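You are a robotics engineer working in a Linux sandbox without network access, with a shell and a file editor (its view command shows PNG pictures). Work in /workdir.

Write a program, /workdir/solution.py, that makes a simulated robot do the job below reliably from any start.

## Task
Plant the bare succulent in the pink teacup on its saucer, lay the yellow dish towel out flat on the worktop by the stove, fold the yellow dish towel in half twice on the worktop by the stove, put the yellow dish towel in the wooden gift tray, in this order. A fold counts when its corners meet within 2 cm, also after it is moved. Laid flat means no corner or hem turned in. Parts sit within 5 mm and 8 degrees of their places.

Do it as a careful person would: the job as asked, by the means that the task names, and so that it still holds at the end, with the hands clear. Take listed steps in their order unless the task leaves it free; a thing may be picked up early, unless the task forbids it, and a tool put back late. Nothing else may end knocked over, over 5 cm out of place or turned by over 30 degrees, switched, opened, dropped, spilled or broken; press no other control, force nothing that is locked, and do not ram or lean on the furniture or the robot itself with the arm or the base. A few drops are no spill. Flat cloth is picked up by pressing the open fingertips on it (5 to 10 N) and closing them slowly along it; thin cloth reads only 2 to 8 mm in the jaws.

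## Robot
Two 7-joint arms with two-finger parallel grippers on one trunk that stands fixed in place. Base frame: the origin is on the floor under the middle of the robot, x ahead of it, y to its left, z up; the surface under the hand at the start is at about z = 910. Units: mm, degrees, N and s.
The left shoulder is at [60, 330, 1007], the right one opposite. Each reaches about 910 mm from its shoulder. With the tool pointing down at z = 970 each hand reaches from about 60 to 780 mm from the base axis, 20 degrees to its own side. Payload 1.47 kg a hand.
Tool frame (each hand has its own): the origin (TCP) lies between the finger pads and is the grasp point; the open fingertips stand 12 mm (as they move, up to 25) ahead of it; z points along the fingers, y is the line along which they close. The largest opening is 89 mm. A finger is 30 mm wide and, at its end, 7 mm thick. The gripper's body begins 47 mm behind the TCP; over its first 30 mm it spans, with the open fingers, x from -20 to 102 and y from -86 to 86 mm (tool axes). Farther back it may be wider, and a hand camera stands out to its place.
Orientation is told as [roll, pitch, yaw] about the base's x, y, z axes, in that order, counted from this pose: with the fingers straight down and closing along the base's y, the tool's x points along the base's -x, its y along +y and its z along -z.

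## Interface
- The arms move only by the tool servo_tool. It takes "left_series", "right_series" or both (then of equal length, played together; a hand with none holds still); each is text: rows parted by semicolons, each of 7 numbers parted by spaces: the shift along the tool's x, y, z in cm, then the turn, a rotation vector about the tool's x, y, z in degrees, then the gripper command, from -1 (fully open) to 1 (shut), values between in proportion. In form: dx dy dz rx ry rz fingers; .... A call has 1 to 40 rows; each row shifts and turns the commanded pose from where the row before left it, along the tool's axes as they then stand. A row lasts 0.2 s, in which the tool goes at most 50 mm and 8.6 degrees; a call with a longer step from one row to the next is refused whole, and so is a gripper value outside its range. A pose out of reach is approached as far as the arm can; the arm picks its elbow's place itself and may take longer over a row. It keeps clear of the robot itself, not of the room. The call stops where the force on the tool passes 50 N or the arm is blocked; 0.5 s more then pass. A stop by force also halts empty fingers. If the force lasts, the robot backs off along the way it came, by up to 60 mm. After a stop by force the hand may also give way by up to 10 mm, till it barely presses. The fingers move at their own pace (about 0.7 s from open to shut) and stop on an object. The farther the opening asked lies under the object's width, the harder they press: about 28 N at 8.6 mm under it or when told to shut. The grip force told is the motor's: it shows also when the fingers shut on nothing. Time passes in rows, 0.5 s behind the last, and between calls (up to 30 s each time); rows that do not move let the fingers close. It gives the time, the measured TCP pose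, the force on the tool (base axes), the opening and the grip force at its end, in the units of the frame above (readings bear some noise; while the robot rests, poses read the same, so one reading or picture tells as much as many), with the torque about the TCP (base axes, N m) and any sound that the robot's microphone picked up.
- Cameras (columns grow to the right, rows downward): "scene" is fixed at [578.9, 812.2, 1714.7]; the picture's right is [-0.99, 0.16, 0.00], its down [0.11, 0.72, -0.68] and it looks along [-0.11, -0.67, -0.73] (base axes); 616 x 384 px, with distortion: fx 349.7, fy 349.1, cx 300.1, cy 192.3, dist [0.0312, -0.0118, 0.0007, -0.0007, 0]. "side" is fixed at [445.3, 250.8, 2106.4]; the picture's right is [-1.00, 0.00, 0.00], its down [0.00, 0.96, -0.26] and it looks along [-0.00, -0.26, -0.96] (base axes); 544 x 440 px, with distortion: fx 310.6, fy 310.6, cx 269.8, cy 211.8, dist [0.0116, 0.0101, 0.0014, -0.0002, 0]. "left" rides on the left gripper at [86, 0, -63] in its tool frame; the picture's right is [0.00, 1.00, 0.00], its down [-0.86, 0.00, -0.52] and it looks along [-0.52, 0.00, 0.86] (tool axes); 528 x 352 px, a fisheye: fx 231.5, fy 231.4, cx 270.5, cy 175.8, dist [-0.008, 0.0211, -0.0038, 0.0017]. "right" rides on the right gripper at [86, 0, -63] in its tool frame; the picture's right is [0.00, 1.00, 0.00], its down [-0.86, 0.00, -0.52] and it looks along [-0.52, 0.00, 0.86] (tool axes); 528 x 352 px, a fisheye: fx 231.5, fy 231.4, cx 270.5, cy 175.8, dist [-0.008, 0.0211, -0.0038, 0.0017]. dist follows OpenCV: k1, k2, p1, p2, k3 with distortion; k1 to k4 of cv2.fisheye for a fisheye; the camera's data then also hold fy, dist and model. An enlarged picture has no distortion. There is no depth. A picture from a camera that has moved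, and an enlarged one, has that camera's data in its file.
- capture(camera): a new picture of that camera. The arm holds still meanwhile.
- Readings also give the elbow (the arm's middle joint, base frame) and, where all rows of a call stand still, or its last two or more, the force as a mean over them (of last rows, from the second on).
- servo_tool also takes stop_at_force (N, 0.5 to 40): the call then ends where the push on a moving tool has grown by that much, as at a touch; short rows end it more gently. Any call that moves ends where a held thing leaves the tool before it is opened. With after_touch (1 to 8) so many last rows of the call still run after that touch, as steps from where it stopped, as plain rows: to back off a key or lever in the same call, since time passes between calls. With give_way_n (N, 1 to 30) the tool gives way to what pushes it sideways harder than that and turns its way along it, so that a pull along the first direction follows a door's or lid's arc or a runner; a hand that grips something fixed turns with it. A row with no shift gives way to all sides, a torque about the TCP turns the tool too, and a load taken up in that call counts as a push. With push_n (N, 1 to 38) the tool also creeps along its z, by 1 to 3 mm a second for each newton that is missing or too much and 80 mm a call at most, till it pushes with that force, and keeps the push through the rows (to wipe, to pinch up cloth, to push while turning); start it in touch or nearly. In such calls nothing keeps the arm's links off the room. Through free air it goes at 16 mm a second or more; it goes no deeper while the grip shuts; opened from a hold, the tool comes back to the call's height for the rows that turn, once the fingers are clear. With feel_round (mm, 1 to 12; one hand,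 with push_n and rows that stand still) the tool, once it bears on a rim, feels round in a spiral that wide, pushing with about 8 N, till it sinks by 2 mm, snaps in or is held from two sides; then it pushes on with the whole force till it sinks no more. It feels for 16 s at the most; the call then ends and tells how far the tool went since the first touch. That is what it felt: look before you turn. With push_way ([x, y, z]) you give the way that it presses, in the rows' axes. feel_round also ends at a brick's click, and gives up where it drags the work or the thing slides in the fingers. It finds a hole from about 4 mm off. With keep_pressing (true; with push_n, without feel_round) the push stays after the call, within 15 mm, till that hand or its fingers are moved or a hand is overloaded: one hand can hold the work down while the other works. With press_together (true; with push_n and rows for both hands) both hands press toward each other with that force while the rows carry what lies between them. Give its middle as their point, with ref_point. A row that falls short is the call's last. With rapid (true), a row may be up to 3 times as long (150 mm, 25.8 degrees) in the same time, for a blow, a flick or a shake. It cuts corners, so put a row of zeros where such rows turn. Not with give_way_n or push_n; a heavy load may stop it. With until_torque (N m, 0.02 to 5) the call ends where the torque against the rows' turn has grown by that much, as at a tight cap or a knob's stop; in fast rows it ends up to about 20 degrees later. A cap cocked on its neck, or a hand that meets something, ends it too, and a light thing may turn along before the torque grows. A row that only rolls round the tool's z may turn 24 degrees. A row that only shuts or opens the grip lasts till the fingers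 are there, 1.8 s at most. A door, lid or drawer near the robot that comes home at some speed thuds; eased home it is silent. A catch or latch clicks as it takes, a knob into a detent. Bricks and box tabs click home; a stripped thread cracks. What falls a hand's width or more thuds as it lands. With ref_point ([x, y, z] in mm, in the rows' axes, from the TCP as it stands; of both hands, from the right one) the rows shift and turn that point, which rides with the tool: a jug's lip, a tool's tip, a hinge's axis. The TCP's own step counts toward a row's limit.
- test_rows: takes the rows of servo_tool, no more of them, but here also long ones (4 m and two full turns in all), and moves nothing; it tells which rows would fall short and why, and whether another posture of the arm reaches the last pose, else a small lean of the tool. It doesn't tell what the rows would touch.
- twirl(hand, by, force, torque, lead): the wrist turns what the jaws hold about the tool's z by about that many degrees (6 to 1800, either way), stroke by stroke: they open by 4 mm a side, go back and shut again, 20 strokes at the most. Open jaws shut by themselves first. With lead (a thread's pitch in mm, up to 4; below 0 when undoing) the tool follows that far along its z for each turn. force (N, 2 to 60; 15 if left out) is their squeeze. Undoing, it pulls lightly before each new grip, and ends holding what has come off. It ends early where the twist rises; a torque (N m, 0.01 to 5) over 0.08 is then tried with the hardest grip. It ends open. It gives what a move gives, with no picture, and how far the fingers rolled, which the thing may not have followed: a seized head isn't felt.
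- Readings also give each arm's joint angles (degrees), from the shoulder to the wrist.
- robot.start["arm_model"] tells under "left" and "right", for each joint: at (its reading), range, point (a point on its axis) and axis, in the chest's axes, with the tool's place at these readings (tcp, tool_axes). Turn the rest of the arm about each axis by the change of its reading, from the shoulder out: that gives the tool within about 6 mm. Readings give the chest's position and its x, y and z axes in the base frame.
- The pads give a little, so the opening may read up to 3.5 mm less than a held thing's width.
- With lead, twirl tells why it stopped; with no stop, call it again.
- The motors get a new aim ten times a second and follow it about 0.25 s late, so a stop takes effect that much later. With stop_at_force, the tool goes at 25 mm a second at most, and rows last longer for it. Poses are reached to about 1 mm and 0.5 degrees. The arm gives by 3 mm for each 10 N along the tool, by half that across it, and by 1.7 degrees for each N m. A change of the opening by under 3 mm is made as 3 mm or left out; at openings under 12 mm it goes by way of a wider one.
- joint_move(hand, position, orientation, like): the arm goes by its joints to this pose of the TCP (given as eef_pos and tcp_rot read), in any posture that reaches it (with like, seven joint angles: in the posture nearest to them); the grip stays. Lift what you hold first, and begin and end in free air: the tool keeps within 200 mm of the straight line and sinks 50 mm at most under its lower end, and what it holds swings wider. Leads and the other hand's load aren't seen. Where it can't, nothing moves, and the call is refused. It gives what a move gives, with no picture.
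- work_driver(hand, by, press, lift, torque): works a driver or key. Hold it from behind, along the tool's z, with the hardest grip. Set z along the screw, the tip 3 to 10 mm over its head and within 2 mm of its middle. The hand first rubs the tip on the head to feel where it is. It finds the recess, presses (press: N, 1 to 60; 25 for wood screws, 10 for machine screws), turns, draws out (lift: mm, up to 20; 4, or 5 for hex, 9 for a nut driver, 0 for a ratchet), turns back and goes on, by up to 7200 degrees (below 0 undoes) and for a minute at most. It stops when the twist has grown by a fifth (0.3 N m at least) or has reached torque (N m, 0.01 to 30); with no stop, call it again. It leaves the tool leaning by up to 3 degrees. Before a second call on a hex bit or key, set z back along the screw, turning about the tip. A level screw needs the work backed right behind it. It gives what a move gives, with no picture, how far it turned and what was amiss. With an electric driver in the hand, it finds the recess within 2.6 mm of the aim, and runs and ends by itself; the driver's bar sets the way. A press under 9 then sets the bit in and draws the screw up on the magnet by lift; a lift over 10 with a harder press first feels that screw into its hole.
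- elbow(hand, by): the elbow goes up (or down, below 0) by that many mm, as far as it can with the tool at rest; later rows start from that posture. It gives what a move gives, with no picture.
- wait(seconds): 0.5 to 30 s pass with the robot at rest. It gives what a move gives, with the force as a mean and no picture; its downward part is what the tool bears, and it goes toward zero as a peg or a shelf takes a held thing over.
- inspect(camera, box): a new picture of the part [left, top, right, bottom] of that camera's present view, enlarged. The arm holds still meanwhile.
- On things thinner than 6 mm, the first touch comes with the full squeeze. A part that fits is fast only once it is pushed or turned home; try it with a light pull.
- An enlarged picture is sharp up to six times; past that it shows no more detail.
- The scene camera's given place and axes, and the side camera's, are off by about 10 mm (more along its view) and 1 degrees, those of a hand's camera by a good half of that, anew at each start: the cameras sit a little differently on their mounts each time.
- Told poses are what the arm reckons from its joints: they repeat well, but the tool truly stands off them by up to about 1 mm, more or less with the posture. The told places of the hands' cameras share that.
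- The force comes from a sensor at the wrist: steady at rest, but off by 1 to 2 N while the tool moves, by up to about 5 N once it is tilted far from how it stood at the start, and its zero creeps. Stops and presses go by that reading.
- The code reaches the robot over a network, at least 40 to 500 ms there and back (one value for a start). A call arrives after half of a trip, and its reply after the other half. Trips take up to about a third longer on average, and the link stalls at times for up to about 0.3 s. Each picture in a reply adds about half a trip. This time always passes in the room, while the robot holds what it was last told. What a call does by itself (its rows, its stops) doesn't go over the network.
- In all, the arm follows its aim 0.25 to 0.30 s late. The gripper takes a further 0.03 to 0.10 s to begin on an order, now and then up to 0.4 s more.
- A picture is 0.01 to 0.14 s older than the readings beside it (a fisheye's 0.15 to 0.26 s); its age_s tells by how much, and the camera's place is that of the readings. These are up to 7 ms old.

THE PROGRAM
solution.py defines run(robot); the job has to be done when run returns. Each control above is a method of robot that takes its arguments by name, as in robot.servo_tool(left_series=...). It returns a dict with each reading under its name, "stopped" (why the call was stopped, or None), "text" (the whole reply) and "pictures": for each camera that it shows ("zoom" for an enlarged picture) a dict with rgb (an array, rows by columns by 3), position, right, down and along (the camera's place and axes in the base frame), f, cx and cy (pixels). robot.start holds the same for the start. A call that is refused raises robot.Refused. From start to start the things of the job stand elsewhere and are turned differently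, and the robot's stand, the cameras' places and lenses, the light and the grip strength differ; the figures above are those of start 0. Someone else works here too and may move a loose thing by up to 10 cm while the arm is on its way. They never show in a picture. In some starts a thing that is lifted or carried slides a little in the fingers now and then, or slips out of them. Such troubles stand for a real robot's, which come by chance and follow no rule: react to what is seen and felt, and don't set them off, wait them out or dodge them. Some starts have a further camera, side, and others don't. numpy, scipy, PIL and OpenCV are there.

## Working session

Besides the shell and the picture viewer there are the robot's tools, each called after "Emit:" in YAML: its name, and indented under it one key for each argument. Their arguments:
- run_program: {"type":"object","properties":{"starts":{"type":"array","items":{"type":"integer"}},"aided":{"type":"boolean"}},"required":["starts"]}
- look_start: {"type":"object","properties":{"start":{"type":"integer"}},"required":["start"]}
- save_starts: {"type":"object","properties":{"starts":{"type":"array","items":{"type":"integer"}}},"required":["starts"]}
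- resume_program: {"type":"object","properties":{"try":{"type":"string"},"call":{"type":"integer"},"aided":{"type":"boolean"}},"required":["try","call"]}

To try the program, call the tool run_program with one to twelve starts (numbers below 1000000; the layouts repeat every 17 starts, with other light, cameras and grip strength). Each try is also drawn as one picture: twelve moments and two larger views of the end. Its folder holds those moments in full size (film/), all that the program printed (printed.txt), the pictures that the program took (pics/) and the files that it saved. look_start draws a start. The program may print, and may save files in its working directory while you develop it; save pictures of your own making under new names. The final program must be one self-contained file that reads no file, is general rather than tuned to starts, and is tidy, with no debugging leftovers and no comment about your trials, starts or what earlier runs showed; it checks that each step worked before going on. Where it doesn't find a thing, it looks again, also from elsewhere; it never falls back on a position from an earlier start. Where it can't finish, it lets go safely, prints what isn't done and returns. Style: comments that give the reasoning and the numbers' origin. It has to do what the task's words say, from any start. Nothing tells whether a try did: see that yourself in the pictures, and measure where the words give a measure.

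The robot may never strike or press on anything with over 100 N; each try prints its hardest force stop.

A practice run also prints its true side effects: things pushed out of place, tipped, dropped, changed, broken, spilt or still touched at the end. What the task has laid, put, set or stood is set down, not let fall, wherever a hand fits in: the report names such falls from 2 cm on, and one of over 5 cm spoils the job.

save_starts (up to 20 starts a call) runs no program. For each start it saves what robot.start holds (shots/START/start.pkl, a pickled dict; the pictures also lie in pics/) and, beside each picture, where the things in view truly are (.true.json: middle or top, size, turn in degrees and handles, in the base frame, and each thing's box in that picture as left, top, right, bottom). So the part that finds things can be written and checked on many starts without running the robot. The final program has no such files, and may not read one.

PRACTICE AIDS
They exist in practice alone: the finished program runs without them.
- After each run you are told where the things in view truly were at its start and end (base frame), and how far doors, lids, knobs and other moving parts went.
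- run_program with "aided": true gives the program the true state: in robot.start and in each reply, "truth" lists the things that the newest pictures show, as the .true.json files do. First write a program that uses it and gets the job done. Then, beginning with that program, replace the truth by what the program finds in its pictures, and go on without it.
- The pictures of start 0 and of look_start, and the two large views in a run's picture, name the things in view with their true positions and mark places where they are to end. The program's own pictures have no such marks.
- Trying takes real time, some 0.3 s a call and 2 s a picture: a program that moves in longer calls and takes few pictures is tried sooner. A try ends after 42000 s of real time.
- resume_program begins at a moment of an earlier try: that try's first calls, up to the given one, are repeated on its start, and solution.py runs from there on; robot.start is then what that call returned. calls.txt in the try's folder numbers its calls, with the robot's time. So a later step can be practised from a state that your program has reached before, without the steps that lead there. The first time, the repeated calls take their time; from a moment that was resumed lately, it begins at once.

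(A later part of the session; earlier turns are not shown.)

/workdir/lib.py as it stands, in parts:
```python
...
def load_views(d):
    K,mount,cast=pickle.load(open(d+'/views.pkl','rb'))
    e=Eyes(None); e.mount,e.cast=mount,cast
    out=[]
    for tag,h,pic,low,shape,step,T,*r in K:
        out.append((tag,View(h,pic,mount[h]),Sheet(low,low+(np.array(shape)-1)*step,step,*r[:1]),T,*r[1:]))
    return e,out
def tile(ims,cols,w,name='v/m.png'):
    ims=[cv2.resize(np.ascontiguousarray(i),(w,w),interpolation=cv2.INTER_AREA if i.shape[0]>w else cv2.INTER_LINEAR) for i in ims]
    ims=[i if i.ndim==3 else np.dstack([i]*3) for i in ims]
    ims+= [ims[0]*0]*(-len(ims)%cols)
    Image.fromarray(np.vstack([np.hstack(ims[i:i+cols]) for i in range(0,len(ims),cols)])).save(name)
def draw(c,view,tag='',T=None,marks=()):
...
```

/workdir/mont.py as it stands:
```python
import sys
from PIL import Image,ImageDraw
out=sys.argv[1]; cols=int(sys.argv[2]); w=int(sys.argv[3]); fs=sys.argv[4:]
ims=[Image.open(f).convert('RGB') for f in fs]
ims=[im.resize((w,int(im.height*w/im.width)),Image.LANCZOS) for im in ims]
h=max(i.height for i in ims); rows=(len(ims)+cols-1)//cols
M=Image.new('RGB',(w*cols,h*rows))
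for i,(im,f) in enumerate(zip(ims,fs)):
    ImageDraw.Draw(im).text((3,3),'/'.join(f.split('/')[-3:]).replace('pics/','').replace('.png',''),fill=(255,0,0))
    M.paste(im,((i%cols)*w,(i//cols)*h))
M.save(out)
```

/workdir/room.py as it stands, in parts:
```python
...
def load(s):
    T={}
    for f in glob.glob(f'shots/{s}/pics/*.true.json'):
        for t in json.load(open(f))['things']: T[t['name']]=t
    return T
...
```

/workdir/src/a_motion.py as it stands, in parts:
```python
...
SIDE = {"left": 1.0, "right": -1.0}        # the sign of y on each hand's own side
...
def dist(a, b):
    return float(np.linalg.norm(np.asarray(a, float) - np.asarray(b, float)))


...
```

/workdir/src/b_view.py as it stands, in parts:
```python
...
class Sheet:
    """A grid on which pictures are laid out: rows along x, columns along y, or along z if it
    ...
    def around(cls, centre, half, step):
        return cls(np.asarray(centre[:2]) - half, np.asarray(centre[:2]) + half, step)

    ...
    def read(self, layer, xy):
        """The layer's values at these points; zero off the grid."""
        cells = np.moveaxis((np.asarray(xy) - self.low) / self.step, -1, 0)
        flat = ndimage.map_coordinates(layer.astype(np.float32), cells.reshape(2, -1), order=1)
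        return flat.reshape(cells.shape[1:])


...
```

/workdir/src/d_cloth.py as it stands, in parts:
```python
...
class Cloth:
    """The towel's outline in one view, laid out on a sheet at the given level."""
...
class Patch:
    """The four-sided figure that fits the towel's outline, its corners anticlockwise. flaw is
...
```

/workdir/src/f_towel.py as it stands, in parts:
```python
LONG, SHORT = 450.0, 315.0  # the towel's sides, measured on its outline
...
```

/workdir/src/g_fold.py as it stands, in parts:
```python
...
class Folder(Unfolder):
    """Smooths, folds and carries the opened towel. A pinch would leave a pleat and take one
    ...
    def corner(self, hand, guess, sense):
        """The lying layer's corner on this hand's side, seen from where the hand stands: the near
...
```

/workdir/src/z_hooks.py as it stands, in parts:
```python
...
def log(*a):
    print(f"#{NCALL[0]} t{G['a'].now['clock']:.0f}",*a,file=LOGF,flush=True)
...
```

```bash
cd /workdir; grep -h SHORT runs/053_start{2,13,8}/log.txt | sed -e 's/array//g; s/  */ /g' | cut -c1-300; echo; sed -e 's/array//g; s/  */ /g' runs/053_start0/log.txt | cut -c1-200 | sed -n '8,60p'; ls runs/053_start0/pics | tr '\n' ' '
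```

```text
#97 t197 SHORT ['take_diagonal', 'w', 'take_tip', 'look', 'travel'] {'right': (([ 254.5, 210.8, 1090. ]), 90, ([ 3.1, -6.8]), 'at', ([ 264.8, 150.7, 1159. ]), 90, [-75.1, -65.9, 50.8, 57.4, 77.2, 133.4, 120.5])}
#98 t199 SHORT ['take_diagonal', 'w', 'take_tip', 'look', 'travel'] {'right': (([ 254.5, 210.8, 1030. ]), 90, ([ 1.1, -12.4]), 'at', ([ 264.3, 150.7, 1159.2]), 90, [-75.0, -65.9, 50.8, 57.6, 77.2, 133.3, 120.4])}
#99 t200 SHORT ['take_diagonal', 'w', 'take_tip', 'look', 'travel'] {'right': (([ 254.5, 210.8, 1090. ]), 90, ([ 3.1, -6.8]), 'at', ([ 264.3, 150.7, 1159.2]), 90, [-75.0, -65.9, 50.8, 57.6, 77.2, 133.3, 120.4])}
#100 t202 SHORT ['take_diagonal', 'w', 'take_tip', 'look', 'travel'] {'right': (([ 254.5, 210.8, 1030. ]), 90, ([ 1.1, -12.4]), 'at', ([ 264.3, 150.7, 1159.2]), 90, [-75.0, -65.9, 50.8, 57.6, 77.2, 133.3, 120.4])}
#88 t140 SHORT ['take_diagonal', 'w', 'take_tip', 'look', 'travel'] {'right': (([ 271.8, 208.2, 1029.9]), 90, ([ 1.2, -12.5]), 'at', ([ 273.8, 157.1, 1148.1]), 90, [64.6, 18.7, 7.0, 62.6, -9.0, 102.3, 159.8])}
#89 t141 SHORT ['take_diagonal', 'w', 'take_tip', 'look', 'travel'] {'right': (([ 271.8, 208.2, 1090. ]), 90, ([ 3.4, -6.9]), 'at', ([ 273.6, 156.2, 1149. ]), 90, [64.6, 18.4, 7.0, 62.8, -9.0, 102.3, 159.8])}
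#90 t142 SHORT ['take_diagonal', 'w', 'take_tip', 'look', 'travel'] {'right': (([ 271.8, 208.2, 1029.9]), 90, ([ 1.2, -12.5]), 'at', ([ 273.6, 156.2, 1149. ]), 90, [64.6, 18.4, 7.0, 62.8, -9.0, 102.3, 159.8])}
#104 t180 SHORT ['take_diagonal', 'w', 'take_tip', 'look', 'travel'] {'right': (([ 302. , 223.7, 1090. ]), 90, ([ 6.3, -1.9]), 'at', ([ 292.5, 171.2, 1144.3]), 90, [-67.4, -47.5, 85.2, 60.5, 45.9, 109.1, 129.9])}
#105 t181 SHORT ['take_diagonal', 'w', 'take_tip', 'look', 'travel'] {'right': (([ 302. , 223.7, 1036.5]), 90, ([ 3.9, -7.4]), 'at', ([ 292.5, 171.2, 1144.3]), 90, [-67.4, -47.5, 85.1, 60.5, 45.9, 109.1, 129.9])}
#106 t182 SHORT ['take_diagonal', 'w', 'take_tip', 'look', 'travel'] {'right': (([ 302. , 223.7, 1090. ]), 90, ([ 6.3, -1.9]), 'at', ([ 292.5, 171.2, 1144.3]), 90, [-67.4, -47.5, 85.1, 60.5, 45.9, 109.1, 129.9])}
#107 t183 SHORT ['take_diagonal', 'w', 'take_tip', 'look', 'travel'] {'right': (([ 302. , 223.7, 1036.5]), 90, ([ 3.9, -7.4]), 'at', ([ 292.5, 171.2, 1144.3]), 90, [-67.4, -47.5, 85.1, 60.6, 45.9, 109.1, 129.9])}
#110 t185 SHORT ['take_tip', 'w', 'pinch', 'go', 'travel'] {'right': (([ 321.6, 204.1, 1090. ]), 178, ([0., 0.]), 'at', ([ 292.4, 171.2, 1142.9]), 92, [-67.1, -47.3, 85.3, 61.0, 45.7, 108.8, 128.1])}
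#132 t234 SHORT ['take_diagonal', 'w', 'take_tip', 'look', 'travel'] {'left': (([ 288.6, -224.2, 1036.6]), 270, ([3.7, 7.4]), 'at', ([ 294.7, -179.5, 1140.7]), 270, [64.4, 21.3, 6.2, 60.8, -9.7, 98.0, 158.5])}
#133 t235 SHORT ['take_diagonal', 'w', 'take_tip', 'look', 'travel'] {'left': (([ 288.6, -224.2, 1090. ]), 270, ([5.2, 3.7]), 'at', ([ 294.8, -179.3, 1140.9]), 270, [64.4, 21.3, 6.2, 60.8, -9.7, 97.9, 158.5])}
#134 t236 SHORT ['take_diagonal', 'w', 'take_tip', 'look', 'travel'] {'left': (([ 288.6, -224.2, 1036.6]), 270, ([3.7, 7.4]), 'at', ([ 294.8, -179.3, 1140.9]), 270, [64.4, 21.3, 6.2, 60.8, -9.7, 98.0, 158.5])}
#305 t571 SHORT ['take_diagonal', 'w', 'take_tip', 'look', 'travel'] {'right': (([ 337.1, 181.1, 1032.8]), 90, ([ 3.1, -10.2]), 'at', ([ 321.2, 152.1, 1131. ]), 90, [61.2, 22.5, 6.0, 60.0, -10.0, 101.9, 155.2])}
#306 t572 SHORT ['take_diagonal', 'w', 'take_tip', 'look', 'travel'] {'right': (([ 337.1, 181.1, 1090. ]), 90, ([ 4. , -8.5]), 'at', ([ 321. , 152. , 1131.1]), 90, [61.2, 22.3, 6.0, 60.2, -10.0, 101.7, 155.2])}
#307 t573 SHORT ['take_diagonal', 'w', 'take_tip', 'look', 'travel'] {'right': (([ 337.1, 181.1, 1032.8]), 90, ([ 3.1, -10.2]), 'at', ([ 321. , 152. , 1131.2]), 90, [61.2, 22.3, 6.0, 60.2, -10.0, 101.7, 155.2])}
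#329 t620 SHORT ['take_diagonal', 'w', 'take_tip', 'look', 'travel'] {'left': (([ 299.4, -227.3, 1040.1]), 270, ([5.1, 4.9]), 'at', ([ 302.5, -184.1, 1137.7]), 270, [64.4, 22.2, 5.7, 60.2, -10.0, 97.0, 158.4])}
#330 t621 SHORT ['take_diagonal', 'w', 'take_tip', 'look', 'travel'] {'left': (([ 299.4, -227.3, 1090. ]), 270, ([5.9, 3.1]), 'at', ([ 302.6, -183.8, 1138.8]), 270, [64.4, 22.1, 5.7, 60.1, -10.0, 97.0, 158.4])}
#331 t622 SHORT ['take_diagonal', 'w', 'take_tip', 'look', 'travel'] {'left': (([ 299.4, -227.3, 1040.1]), 270, ([5.1, 4.9]), 'at', ([ 302.6, -183.7, 1138.9]), 270, [64.4, 22.1, 5.7, 60.1, -10.0, 97.0, 158.4])}
#334 t624 SHORT ['take_tip', 'w', 'pinch', 'go', 'travel'] {'left': (([ 326.1, -189.9, 982.9]), 149, ([0., 0.]), 'at', ([ 306.1, -184.9, 1131.6]), 251, [62.1, 22.8, 8.0, 60.2, -9.8, 96.8, 139.4])}

#28 t42 spot saucer 0.83 [ 560. -360.] err [-2. 0.]
#28 t42 cup_seated False [ 70. 107.] 910.0
#31 t45 spot teacup 0.76 [ 628. -253.] err [-2.1 -0.8]
#31 t45 choose_grip teacup (270, 0) to [ 560. -360.]
#33 t50 spot teacup 0.58 [ 629. -252.] err [-1.1 0.2]
#36 t56 grip 53.6 27.5 45.0
#38 t58 spot saucer 0.65 [ 560. -359.] err [-2. 1.]
#40 t62 touch [ 560.6 -359.9 953.2] True [-0.1 0. 0.1]
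#44 t68 spot saucer 0.83 [ 560. -360.] err [-2. 0.]
#44 t68 cup_seated True [-2. 0.5] 915.0
#47 t70 spot saucer 0.84 [ 560. -360.] err [-2. 0.]
#47 t70 spot succulent 0.00 [ 705. -349.] False
#47 t70 planted False [145. 11.]
#50 t72 spot succulent 0.65 [ 702. -350.] err [-2. -1.]
#50 t72 choose_grip succulent (180, -5) to [ 560. -360.]
#52 t74 spot succulent 0.64 [ 701. -349.] err [-3. 0.]
#58 t85 grip 47.2 17.4 43.0
#59 t86 STOP _dmove stopped in row 6 (right hand): the held thing left the tool; the commanded pose is now the measured one
#59 t86 >> AGAIN(bring:what the hand carried slipped out)
#63 t90 spot saucer 0.82 [ 560. -360.] err [-2. 0.]
#63 t90 spot succulent 0.00 [ 702. -350.] False
#63 t90 planted False [142. 10.]
#66 t92 spot succulent 0.44 [ 775. -374.] err [ 0. -1.]
#69 t95 spot succulent 0.43 [ 780. -375.] err [ 5. -2.]
#69 t95 choose_grip succulent (351, 20) to [ 560. -360.]
#71 t102 spot succulent 0.42 [ 768. -370.] err [-7. 3.]
#79 t114 >> AGAIN(persist:the succulent is not in the jaws)
#84 t123 spot saucer 0.84 [ 560. -360.] err [-2. 0.]
#84 t123 spot succulent 0.00 [ 780. -375.] False
#84 t123 planted False [220. -15.]
#87 t125 spot succulent 0.44 [ 782. -376.] err [ 7. -3.]
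#87 t125 choose_grip succulent (9, 20) to [ 560. -360.]
#90 t132 spot succulent 0.41 [ 765. -374.] err [-10. -1.]
#90 t132 >> AGAIN(put_plant:the succulent has been moved)
#94 t140 spot saucer 0.83 [ 560. -360.] err [-2. 0.]
#94 t140 spot succulent 0.00 [ 765. -374.] False
#94 t140 planted False [205. -14.]
#97 t143 spot succulent 0.43 [ 780. -375.] err [ 5. -2.]
#97 t143 choose_grip succulent (351, 20) to [ 560. -360.]
#99 t149 spot succulent 0.43 [ 768. -371.] err [-7. 2.]
#107 t161 >> AGAIN(persist:the succulent is not in the jaws)
#112 t171 spot saucer 0.84 [ 560. -360.] err [-2. 0.]
#112 t171 spot succulent 0.00 [ 780. -375.] False
#112 t171 planted False [220. -15.]
#115 t174 spot succulent 0.44 [ 781. -375.] err [ 6. -2.]
#115 t174 choose_grip succulent (9, 20) to [ 560. -360.]
#118 t182 spot succulent 0.41 [ 763. -375.] err [-12. -2.]
#118 t182 >> AGAIN(put_plant:the succulent has been moved)
#122 t189 spot saucer 0.84 [ 560. -360.] err [-2. 0.]
#122 t189 spot succulent 0.00 [ 763. -375.] False
#122 t189 planted False [203. -15.]
#125 t192 spot succulent 0.43 [ 780. -375.] err [ 5. -2.]
#125 t192 choose_grip succulent (351, 20) to [ 560. -360.]
000_left.json 000_left.png 000_right.json 000_right.png 000_scene.json 000_scene.png 000_side.json 000_side.png 004_left.json 004_left.png 005_right.json 005_right.png 009_left.json 009_left.png 010_right.json 010_right.png 013_left.json 013_left.png 014_right.json 014_right.png 019_right.json 019_right.png 020_zoom.json 020_zoom.png 023_right.json 023_right.png 030_right.json 030_right.png 031_zoom.json 031_zoom.png 033_right.json 033_right.png 034_zoom.json 034_zoom.png 037_right.json 037_right.png 038_zoom.json 038_zoom.png 041_right.json 041_right.png 047_right.json 047_right.png 054_right.json 054_right.png 055_zoom.json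 055_zoom.png 057_right.json 057_right.png 058_zoom.json 058_zoom.png 060_right.json 060_right.png 061_zoom.json 061_zoom.png 064_right.json 064_right.png 076_right.json 076_right.png 077_zoom.json 077_zoom.png 080_right.json 080_right.png 081_zoom.json 081_zoom.png 083_right.json 083_right.png 084_zoom.json 084_zoom.png 087_right.json 087_right.png 102_right.json 102_right.png 103_zoom.json 103_zoom.png 105_right.json 105_right.png 106_zoom.json 106_zoom.png 110_right.json 110_right.png 114_right.json 114_right.png 115_zoom.json 115_zoom.png 117_right.json 117_right.png 118_zoom.json 118_zoom.png 121_right.json 121_right.png 135_right.json 135_right.png 136_zoom.json 136_zoom.png 138_right.json 138_right.png 139_zoom.json 139_zoom.png 143_right.json 143_right.png 146_right.json 146_right.png 147_zoom.json 147_zoom.png 150_right.json 150_right.png 151_zoom.json 151_zoom.png 153_right.json 153_right.png 167_right.json 167_right.png 168_zoom.json 168_zoom.png 
```

View /workdir/runs/053_start0/film.png

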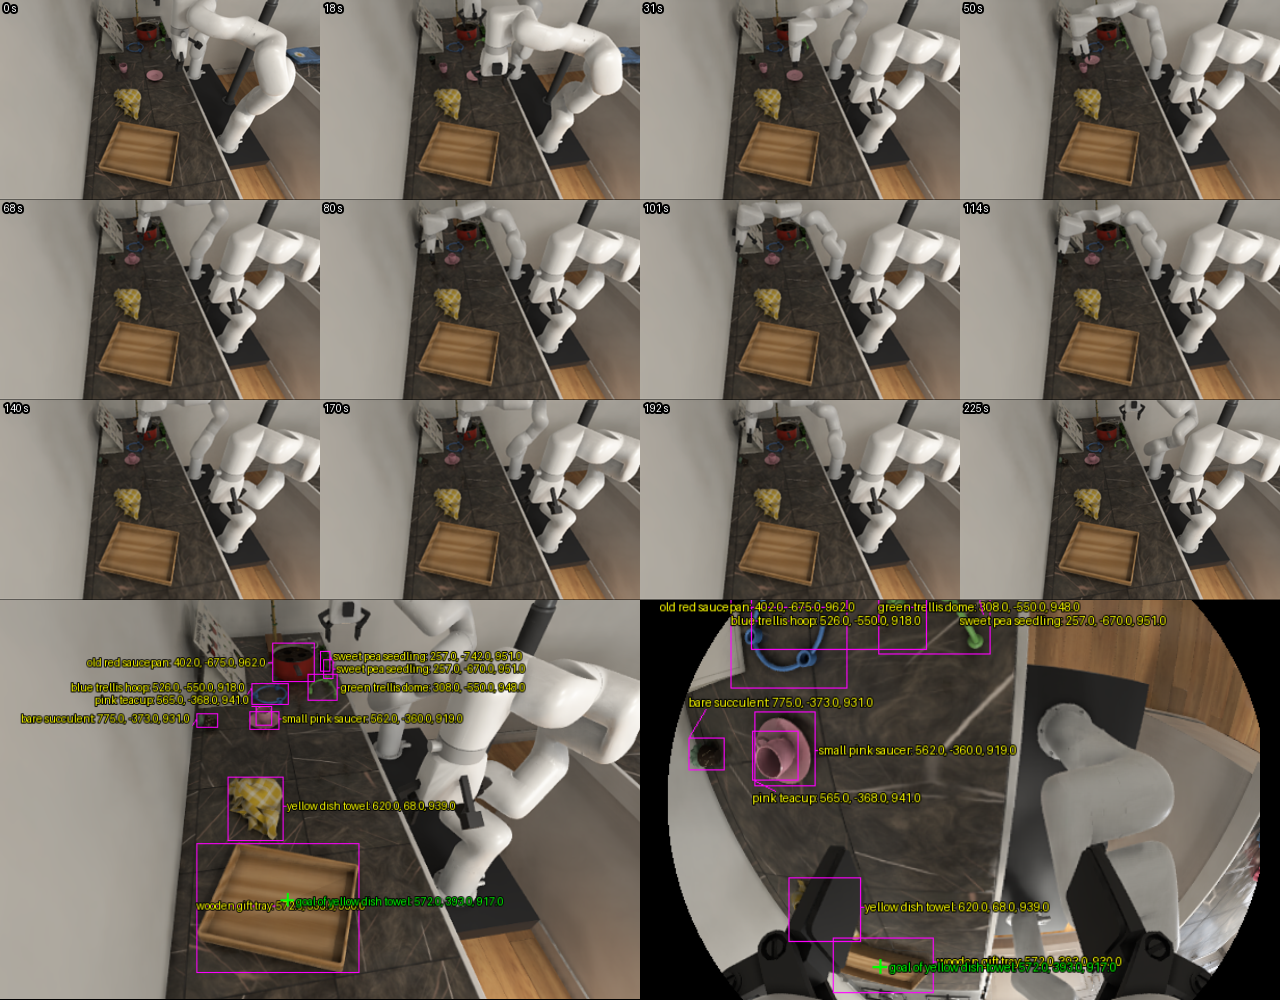

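```bash
cd /workdir && P=runs/053_start0/pics; python3 mont.py v/m.png 3 480 $P/061_zoom.png $P/064_right.png $P/081_zoom.png $P/084_zoom.png $P/087_right.png $P/083_right.png; sed -n '52,66p' runs/053_start0/calls.txt | cut -c1-420; grep -h "grip " runs/05[13]_*/log.txt | grep -v choose | awk '{print $4,$5,$6}' | sort | uniq -c | sort -k4 | awk '$4<45' ; grep -c "slipped" runs/0[345]*/log.txt | grep -v ':0'
```

```text
52 74.6 s capture
53 76.3 s servo_tool
54 79.0 s servo_tool
55 80.3 s servo_tool
56 81.9 s servo_tool
57 83.5 s servo_tool
58 84.8 s servo_tool
59 86.3 s servo_tool
60 88.0 s servo_tool
61 90.5 s servo_tool
62 90.6 s capture
63 90.8 s inspect
64 92.4 s servo_tool
65 92.5 s capture
66 92.8 s inspect
      1 46.0 17.0 43.0
      1 46.0 17.2 43.0
      1 46.1 17.4 43.0
      1 46.5 19.5 43.0
      1 46.7 17.2 43.0
      1 46.7 17.4 43.0
      1 46.8 16.7 43.0
      1 46.8 17.4 43.0
      1 47.2 17.0 43.0
      1 47.2 17.1 43.0
      1 47.2 17.4 43.0
      1 47.3 17.4 43.0
runs/046_start9/log.txt:1
runs/047_start1/log.txt:3
runs/047_start2/log.txt:1
runs/051_start3/log.txt:1
runs/051_start7/log.txt:1
runs/053_start0/log.txt:1
```

View /workdir/v/m.png

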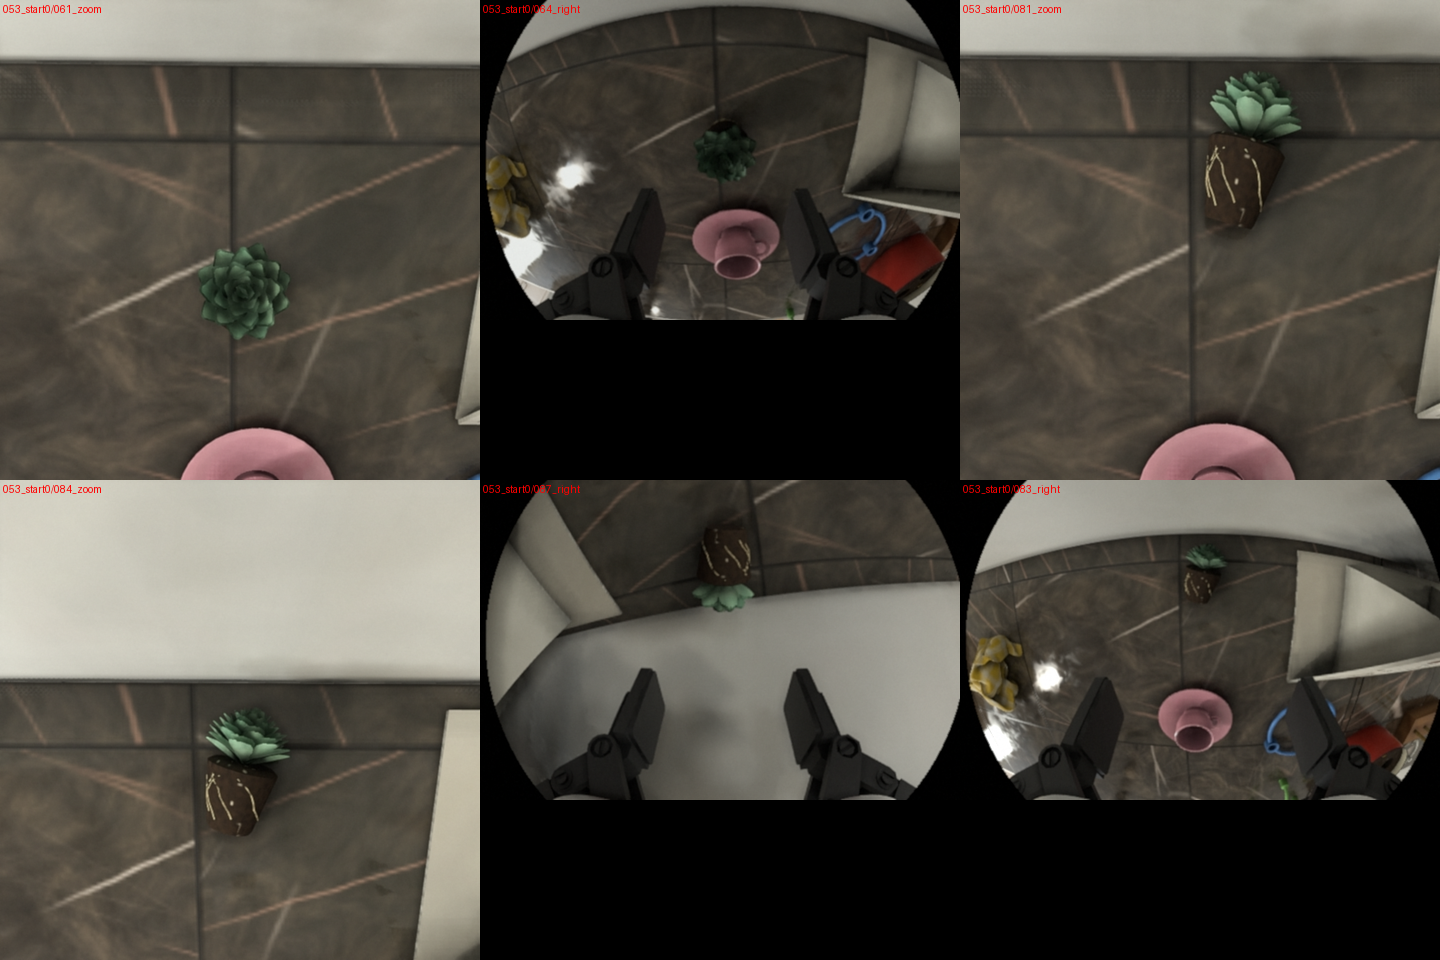

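```bash
cd /workdir && for d in 046_start9 047_start1 047_start2 051_start3 051_start7; do echo == $d; grep -B3 -A5 "slipped" runs/$d/log.txt | sed -e 's/array//g; s/  */ /g' | cut -c1-170 | head -11; done; python3 - <<'EOF'
import json,glob
j=json.load(open(glob.glob('/workdir/shots/0/**/*scene.true.json',recursive=True)[0]))
for t in (j if isinstance(j,list) else j['things']):
    if any(k in t['name'] for k in('succ','cup','saucer')): print(t)
EOF
```

```text
== 046_start9
#85 t117 planted False [-3. 3.]
#85 t117 choose_grip succulent (175, 0) to [ 557. -292.]
#92 t127 STOP _dmove stopped in row 3 (right hand): the held thing left the tool; the commanded pose is now the measured one
#92 t127 >> AGAIN(bring:what the hand carried slipped out)
#96 t130 spot saucer 0.78 [ 557. -292.] err [-1. -3.]
#96 t130 spot succulent 0.76 [ 555. -291.] err [ 0. -2.]
#96 t130 >> planted 1.9 2.3 tilt 0 0
#96 t130 planted True [-2. 1.]
== 047_start1
#277 t505 trail [364.3 38.6] length 552 T 423,282,333 347,259,107 371,33,1 414,239,1 open 0.16 top 364 d 239 250 210 334 418 126
#284 t517 pinch right [364.7 49.1] y97 w46>10.6 True
#284 t517 take_tip angle 60
#286 t524 >> AGAIN(through:the towel slipped out)
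#298 t546 measure [168.5 319.4 265.5 460.4] flaw 111.6 area 0.34 T 447,192,1 419,13,10 401,-238,10 393,-76,8 open 0.34 top 67 d 181 251 162 273 432 92
#306 t560 pinch left [442.2 160.5] y284 w46>3.0 True
#306 t560 take_tip angle 54
#312 t572 trail [406. -88.7] length 439 T 403,301,226 386,254,30 410,-84,9 401,97,9 open 0.31 top 265 d 202 339 181 297 441 159
#319 t583 pinch right [407.2 -60.5] y143 w70>3.0 True
--
#480 t894 take_tip angle 116
== 047_start2
#842 t1943 pinch left [380. 114.5] y294 w46>12.7 True
#842 t1943 take_tip angle 101
#843 t1946 STOP _dmove stopped in row 8 (left hand): the held thing left the tool; the commanded pose is now the measured one
#843 t1946 >> AGAIN(trail:the towel slipped out)
#852 t1958 measure [212.5 247.8 144.7 180.3] flaw 47.6 area 0.19 T 309,241,6 419,-7,1 438,-23,3 346,201,26 open 0.2 top 87 d 271 24 243 58 293 221
#860 t1978 pinch left [327.7 220.6] y140 w46>2.8 True
#860 t1978 take_tip angle 36
#866 t1994 trail [377.3 73.4] length 533 T 398,250,342 404,287,77 376,75,1 365,320,1 open 0.19 top 342 d 267 226 245 349 383 91
#867 t1997 SHORT ['take_diagonal', 'w', 'take_tip', 'look', 'travel'] {'right': (([ 377.3, 140. , 1026.8]), 90, ([ 0. , -15.1]), 'at', ([ 376.4, 123.6, 1104.1]), 90, [69.
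== 051_start3
#115 t193 JM left [-82.0, -28.4, 106.0, 79.5, 13.8, 98.4, 115.6] > [46.4, 13.1, -2.2, 79.5, -10.0, 97.8, 133.8] off [-0.1 -0.4 0.2]
#122 t205 pinch left [446.4 64.5] y260 w46>14.0 True
#122 t205 take_tip angle 64
#124 t212 >> AGAIN(through:the towel slipped out)
#136 t234 measure [155.8 345.9 271.8 222.3] flaw 106.7 area 0.26 T 483,204,2 385,71,1 433,-122,1 451,30,7 open 0.25 top 68 d 165 198 153 176 329 77
#144 t256 pinch left [ 436.9 -105.6] y82 w46>2.4 True
#144 t256 take_tip angle 40
#151 t273 trail [ 402.7 -111.7] length 458 T 401,-111,7 428,103,1 399,287,247 365,294,10 open 0.31 top 271 d 215 308 239 406 464 201
#158 t286 pinch right [409.2 -85.4] y125 w70>2.4 True
== 051_start7
#24 t36 spot teacup 0.60 [ 669. -254.] err [-2.4 0.9]
#27 t43 grip 53.6 22.0 45.0
#28 t46 STOP _dmove stopped in row 10 (right hand): the held thing left the tool; the commanded pose is now the measured one
#28 t46 >> AGAIN(bring:what the hand carried slipped out)
#32 t50 spot saucer 0.84 [ 512. -314.] err [-2. 0.]
#32 t50 cup_seated True [0. 1.5] 915.0
#35 t51 spot saucer 0.85 [ 512. -314.] err [-2. 0.]
#35 t51 spot succulent 0.00 [ 642. -418.] False
#35 t51 planted False [ 130. -104.]
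{'name': 'small pink saucer', 'centre': [423.0, -155.0, 919.0], 'size': [113.0, 113.0, 18.0], 'yaw': -49.0, 'tilt': 0, 'foot_top_z': [910.0, 928.0], 'box': [282, 135, 314, 155]}
{'name': 'pink teacup', 'centre': [636.0, -259.0, 936.0], 'size': [72.0, 54.0, 52.0], 'yaw': -49.0, 'tilt': 0, 'foot_top_z': [910.0, 962.0], 'box': [228, 121, 245, 140]}
{'name': 'bare succulent', 'centre': [704.0, -349.0, 945.0], 'size': [48.0, 48.0, 70.0], 'yaw': -71.0, 'tilt': 0, 'foot_top_z': [910.0, 980.0], 'box': [210, 107, 222, 126]}
```

```bash
cd /workdir && cat > t19.py <<'EOF'
from lib import *
import sys
ims=[]
for d in sys.argv[2:]:
    e,V=load_views('runs/'+d)
    for tag,view,sheet,T,*r in V:
        if not any(k in tag for k in sys.argv[1].split(',')): continue
        c=Cloth(e,view,sheet)
        if c.area>0.4*LONG*SHORT: continue
        p=Patch(c)
        c2=Cloth(e,view,Sheet.around(p.centre,160,0.5))
        im=draw(c2,view,d[9:]+' '+tag[:7]+' %d %d f%d'%(np.sort(p.sides)[1],p.sides.max(),p.flaw),T)
        f=lambda q: tuple(int(round(v)) for v in ((np.array(q[:2])-c2.sheet.low)/c2.sheet.step)[::-1])
        cv2.polylines(im,[np.array([f(q) for q in p.corners])],True,(255,0,255),1)
        ims.append(im)
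tile(ims,4,400)
EOF
python3 t19.py fold,put_in 053_start8 053_start16 053_start6 053_start15 053_start4
```

```text
(no output)
```

View /workdir/v/m.png

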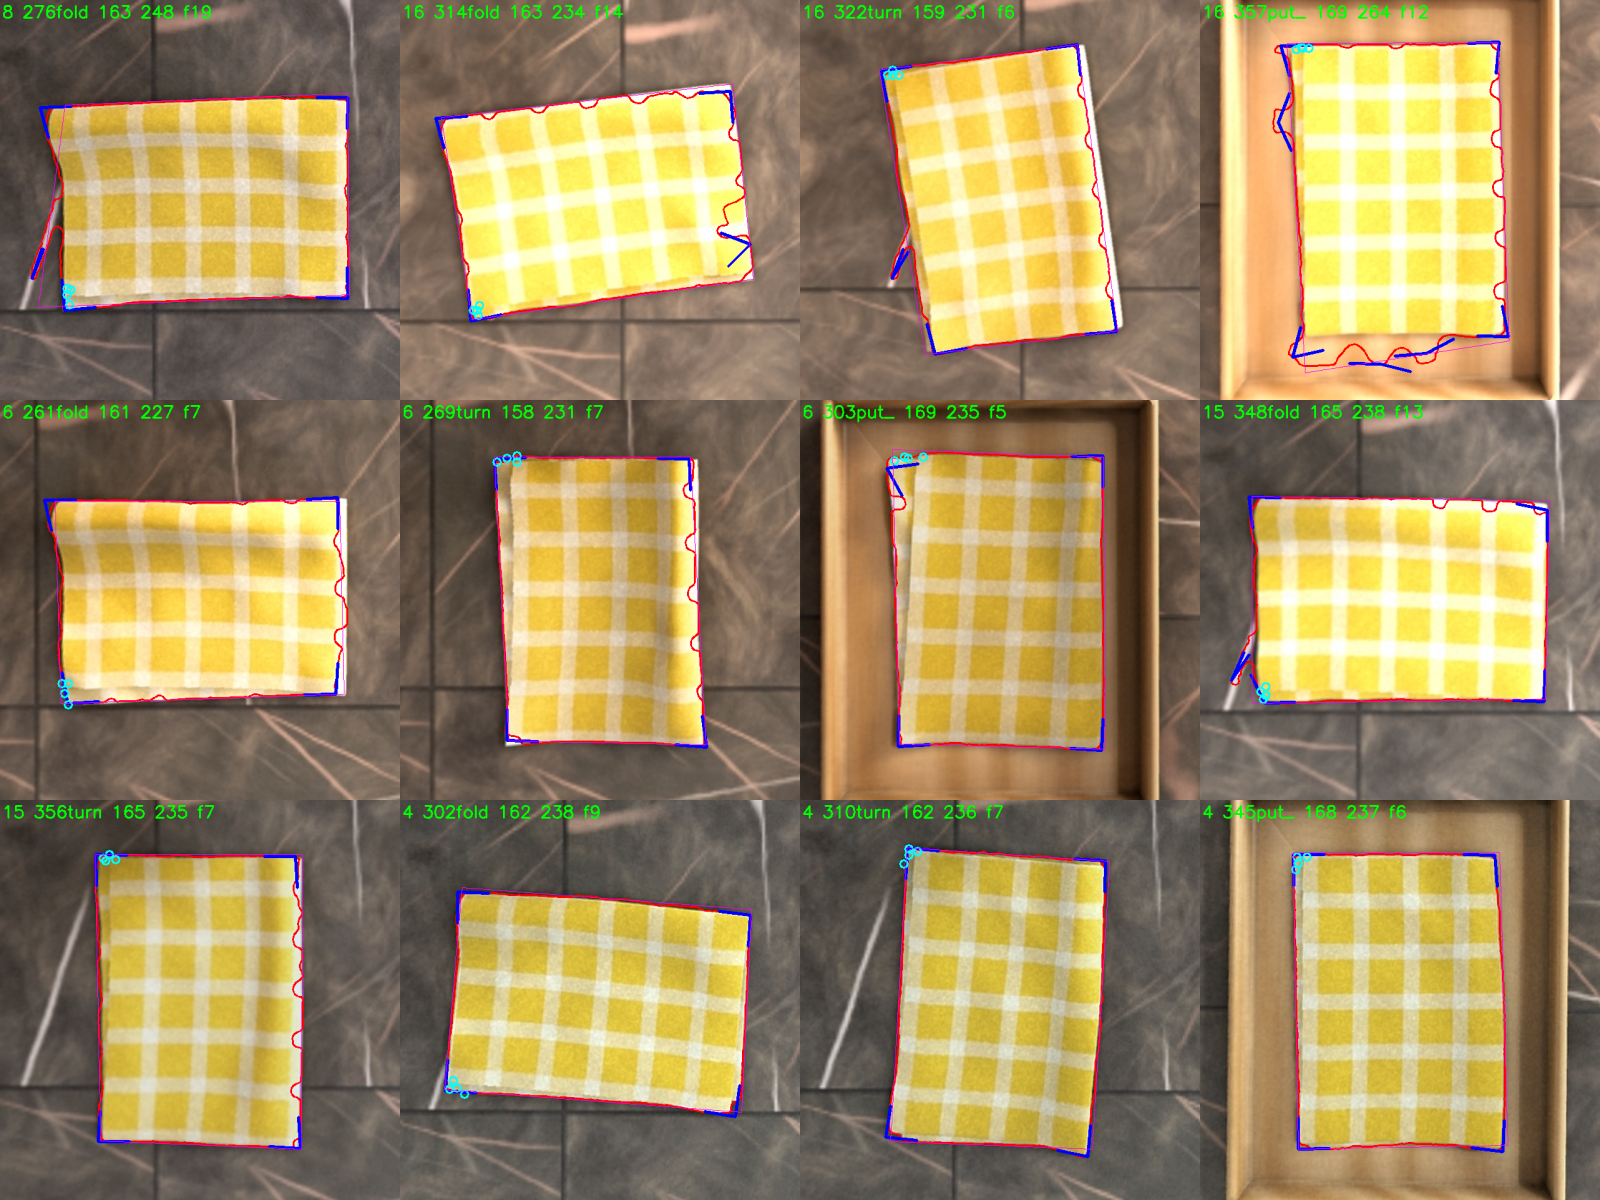

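```bash
cd /workdir && cat > t20.py <<'EOF'
from lib import *
import sys
from multiprocessing import Pool
def one(d):
    e,V=load_views(d); out=[]
    for tag,view,sheet,T,*r in V:
        t=T.get('yellow dish towel')
        if not t: continue
        C=np.array(t['own_corners'],float)
        if 'is_flat' in tag and t['lies_open']>=.99:
            p=Patch(Cloth(e,view,sheet))
            if p.crosswise: continue
            tr=np.sort([dist(C[i,:2],C[(i+1)%4,:2]) for i in range(4)])
            out.append(('flat',d,tag,np.sort(p.sides)-tr,p.flaw))
        elif any(k in tag for k in('fold','put_in')):
            c=Cloth(e,view,sheet); p=Patch(c)
            out.append((('in' if 'put_in' in tag else 'f2' if c.area<.4*LONG*SHORT else 'f1'),d,tag,np.sort(p.sides),p.flaw))
        elif tag.endswith('corner'):
            guess=sheet.low+100; hand=view.hand
            if '053' in d and 440<guess[0]<470: sense=-1
            else: sense=1
            f=Folder.__new__(Folder); f.eyes=e; e.close_up=lambda *a:view
            c=f.corner(hand,guess,sense)
            near=[q for q in C if dist(q[:2],c)<40]
            if near:
                q=np.array(near)[:,:2]*(sense,-SIDE[hand]); err=q.min(0)-c*(sense,-SIDE[hand])
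                out.append(('hem' if guess[0]<200 else 'near' if sense>0 else 'far',d,tag,err,0))
    return out
if __name__=='__main__':
    R=sum(Pool(8).map(one,sorted(glob.glob('runs/05[13]_*'))),[])
    for k in('flat','f1','f2','in','hem','near','far'):
        r=[x for x in R if x[0]==k]; A=np.array([x[3] for x in r]); F=np.array([x[4] for x in r]); med=np.median(A,0)
        print(k,len(r),'med',med,'sd',A.std(0),'min',A.min(0),'max',A.max(0),'flaw med %.0f max %.0f'%(np.median(F),F.max()))
        print('    ',[(x[1][5:8]+'_'+x[1][14:],x[2][:3],*np.round(x[3]-med).astype(int).tolist(),int(x[4])) for x in r if np.abs(x[3]-med).max()>(7 if len(med)>2 else 5) or x[4]>11][:9])
EOF
nproc; time python3 t20.py
```

```text
2
flat 19 med [3.27 6.1  3.45 3.41] sd [2.08 2.17 2.38 2.28] min [-0.33  2.01  0.23 -1.43] max [ 7.36 10.57 10.9   8.37] flaw med 6 max 10
     [('053_1', '199', 0, 1, 7, 2, 7)]
f1 29 med [229.92 231.41 320.29 322.26] sd [1.58 1.58 1.68 1.46] min [224.63 229.2  316.11 318.3 ] max [232.36 237.68 324.12 324.37] flaw med 5 max 11
     []
f2 28 med [162.29 165.15 230.43 235.97] sd [3.39 2.26 2.19 3.86] min [154.48 158.04 226.8  227.68] max [168.25 168.28 234.95 248.84] flaw med 7 max 20
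     [('053_15', '348', -3, 1, 5, 2, 13), ('053_16', '314', -5, -1, -3, -1, 14), ('053_6', '261', -8, -3, -3, -8, 7), ('053_6', '269', -6, -7, -2, -5, 7), ('053_8', '276', -1, -2, -4, 13, 19)]
in 16 med [167.86 171.68 236.08 238.02] sd [1.65 1.9  1.56 6.6 ] min [164.36 167.96 234.25 235.83] max [170.48 174.31 239.19 264.52] flaw med 6 max 13
     [('053_16', '357', -3, -2, 3, 27, 12)]
hem 131 med [2.   0.48] sd [1.96 7.7 ] min [ -4.93 -10.58] max [ 8.   39.36] flaw med 0 max 0
     [('051_0', '234', 0, 38, 0), ('051_0', '267', 5, 36, 0), ('051_0', '300', 6, 38, 0), ('051_10', '268', -2, -6, 0), ('051_14', '340', -2, -7, 0), ('051_7', '350', -1, -6, 0), ('051_8', '206', 0, 39, 0), ('053_10', '172', -2, 6, 0), ('053_12', '170', 0, 14, 0)]
near 43 med [3. 1.] sd [2.26 1.94] min [-0.   -3.93] max [13.1   4.13] flaw med 0 max 0
     [('051_5', '220', 10, -1, 0)]
far 11 med [ 2.49 -0.18] sd [3.25 2.42] min [-7.33 -3.02] max [6.13 6.65] flaw med 0 max 0
     [('053_4', '296', -10, 7, 0)]
real	0m18.355s
user	0m27.676s
sys	0m4.650s
```

```bash
cd /workdir && for s in 6 4 2 9; do echo == $s; grep -E "corners|take_hem|measure" runs/053_start$s/log.txt | sed -e 's/array//g; s/  */ /g; s/F \[.*T /T /; s/open.*//' | cut -c1-190 | tail -11 | head -7; done; python3 mont.py v/m.png 6 266 $(for s in 6 4 2 9 16 8; do ls runs/053_start$s/c*_corner.jpg | python3 -c "
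import sys,re
L=sys.stdin.read().split()
import subprocess
n=[l.split()[0][1:] for l in open('runs/053_start$s/log.txt') if ' corners [4' in l][0]
print(*[f for f in L if int(n)-3<=int(re.search(r'c(\d{4})',f).group(1))<=int(n)])"; done)
```

```text
== 6
#220 t423 corners [ 258. 142. 264.8 -170. ] T 524,160,208 523,-150,214 268,-173,1 259,139,2 
#226 t438 measure [229.4 322.6 229. 319.8] hems [319, 229, 322, 228] X1 sl1 flaw 4.8 area 0.52 T 262,149,3 256,-166,2 259,-172,1 263,139,1 
#234 t456 measure [321. 230.5 319.2 229.6] hems [229, 320, 230, 319] X0 sl4 flaw 4.3 area 0.52 T 243,-103,2 556,-124,2 562,-122,1 252,-102,1 
#244 t472 corners [ 171.1 113.1 171. -112.8] T 172,-115,1 488,-114,2 494,-112,1 181,-113,0 
#250 t482 take_hem depth [23.6 23.7] span 177 w [2.8, 2.8] T 186,-114,92 465,-114,2 473,-112,1 193,-113,80 
#255 t485 corners [ 471. 114.9 475. -111. ] T 284,-112,143 466,-114,2 473,-112,1 282,-111,130 
#261 t499 measure [161.9 227.1 154.5 227.7] hems [227, 161, 227, 154] X1 sl0 flaw 7.6 area 0.26 T 483,-110,3 466,-115,2 474,-113,1 466,-110,6 
== 4
#259 t431 corners [ 253.1 142.8 270. -173.3] T 260,139,9 275,-177,1 525,-157,215 524,157,212 
#267 t448 measure [233.1 322.5 230.1 320.3] hems [320, 233, 322, 230] X1 sl-3 flaw 6.6 area 0.53 T 252,139,2 272,-178,1 264,-175,1 248,140,4 
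#275 t464 measure [318.6 230.6 320.1 232.8] hems [232, 318, 230, 320] X0 sl-1 flaw 5.8 area 0.53 T 254,-114,2 571,-106,1 567,-113,1 254,-118,4 
#285 t476 corners [ 170.4 112.4 170. -117.3] T 174,-113,0 492,-111,1 488,-118,1 173,-117,2 
#291 t485 take_hem depth [24.4 24.8] span 179 w [2.8, 2.8] T 189,-113,86 470,-116,1 466,-123,1 187,-116,91 
#296 t488 corners [ 483.8 102.6 462.7 -129.7] T 284,-109,137 470,-116,1 465,-123,1 285,-111,141 
#302 t502 measure [162.7 238.5 162.6 232.4] hems [232, 162, 238, 162] X1 sl4 flaw 9.2 area 0.27 T 460,-126,6 471,-117,1 466,-123,2 467,-129,3 
== 2
#198 t422 corners [ 268. 164.2 263. -156.2] T 523,158,214 524,-150,212 268,-156,1 271,161,1 
#204 t439 measure [230.9 322.8 229.3 321.7] hems [321, 230, 322, 229] X1 sl2 flaw 5.1 area 0.53 T 263,165,5 257,-148,1 263,-155,1 269,161,1 
#212 t459 measure [320.9 231.5 320.8 230.3] hems [230, 320, 231, 320] X0 sl4 flaw 5.0 area 0.53 T 243,-107,5 553,-126,1 560,-121,1 247,-102,1 
#222 t474 corners [ 171. 114.2 169. -116.1] T 174,-116,-9 484,-115,1 491,-109,1 177,-111,-9 
#228 t487 take_hem depth [23.7 25.9] span 179 w [2.8, 2.8] T 185,-115,92 463,-116,1 469,-112,1 189,-111,85 
#233 t490 corners [ 476.7 113.5 470. -115.8] T 285,-112,143 463,-116,1 469,-112,1 283,-108,137 
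#239 t507 measure [162.7 231.5 164.9 239.2] hems [239, 162, 231, 164] X1 sl-0 flaw 8.5 area 0.27 T 475,-114,6 463,-117,1 469,-112,1 463,-112,8 
== 9
#245 t423 corners [ 260. 149.5 267.2 -170.5] T 261,148,1 271,-168,1 522,-155,213 522,157,211 
#251 t436 measure [230.2 324.3 232.8 324.1] hems [324, 230, 324, 232] X1 sl-1 flaw 4.6 area 0.53 T 261,149,1 266,-168,1 261,-168,3 260,148,2 
#260 t454 measure [322. 233.1 321. 232.4] hems [232, 322, 233, 320] X0 sl2 flaw 4.1 area 0.53 T 246,-109,1 562,-117,1 563,-122,3 247,-110,2 
#270 t466 corners [ 172.1 113. 174. -117.2] T 177,-113,-13 489,-111,1 489,-115,3 174,-114,-6 
#276 t475 take_hem depth [22.5 20.4] span 181 w [2.7, 2.7] T 186,-112,89 467,-112,1 466,-116,2 185,-114,92 
#281 t478 corners [ 473.1 112.9 469. -118.5] T 284,-107,145 466,-113,1 466,-117,2 285,-109,146 
#287 t492 measure [167.3 231. 158.3 238.2] hems [238, 167, 231, 158] X1 sl2 flaw 4.1 area 0.27 T 474,-112,8 467,-113,1 467,-117,3 477,-113,3 Traceback (most recent call last):
  File "<string>", line 5, in <module>
    n=[l.split()[0][1:] for l in open('runs/053_start6/log.txt') if ' corners [4' in l][0]
      ~~~~~~~~~~~~~~~~~~~~~~~~~~~~~~~~~~~~~~~~~~~~~~~~~~~~~~~~~~~~~~~~~~~~~~~~~~~~~~~~~^^^
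IndexError: list index out of range
Traceback (most recent call last):
  File "<string>", line 5, in <module>
    n=[l.split()[0][1:] for l in open('runs/053_start4/log.txt') if ' corners [4' in l][0]
      ~~~~~~~~~~~~~~~~~~~~~~~~~~~~~~~~~~~~~~~~~~~~~~~~~~~~~~~~~~~~~~~~~~~~~~~~~~~~~~~~~^^^
IndexError: list index out of range
Traceback (most recent call last):
  File "<string>", line 5, in <module>
    n=[l.split()[0][1:] for l in open('runs/053_start2/log.txt') if ' corners [4' in l][0]
      ~~~~~~~~~~~~~~~~~~~~~~~~~~~~~~~~~~~~~~~~~~~~~~~~~~~~~~~~~~~~~~~~~~~~~~~~~~~~~~~~~^^^
IndexError: list index out of range
Traceback (most recent call last):
  File "<string>", line 5, in <module>
    n=[l.split()[0][1:] for l in open('runs/053_start9/log.txt') if ' corners [4' in l][0]
      ~~~~~~~~~~~~~~~~~~~~~~~~~~~~~~~~~~~~~~~~~~~~~~~~~~~~~~~~~~~~~~~~~~~~~~~~~~~~~~~~~^^^
IndexError: list index out of range
Traceback (most recent call last):
  File "<string>", line 5, in <module>
    n=[l.split()[0][1:] for l in open('runs/053_start16/log.txt') if ' corners [4' in l][0]
      ~~~~~~~~~~~~~~~~~~~~~~~~~~~~~~~~~~~~~~~~~~~~~~~~~~~~~~~~~~~~~~~~~~~~~~~~~~~~~~~~~~^^^
IndexError: list index out of range
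Traceback (most recent call last):
  File "<string>", line 5, in <module>
    n=[l.split()[0][1:] for l in open('runs/053_start8/log.txt') if ' corners [4' in l][0]
      ~~~~~~~~~~~~~~~~~~~~~~~~~~~~~~~~~~~~~~~~~~~~~~~~~~~~~~~~~~~~~~~~~~~~~~~~~~~~~~~~~^^^
IndexError: list index out of range
Traceback (most recent call last):
  File "/workdir/mont.py", line 6, in <module>
    h=max(i.height for i in ims); rows=(len(ims)+cols-1)//cols
ValueError: max() iterable argument is empty
```

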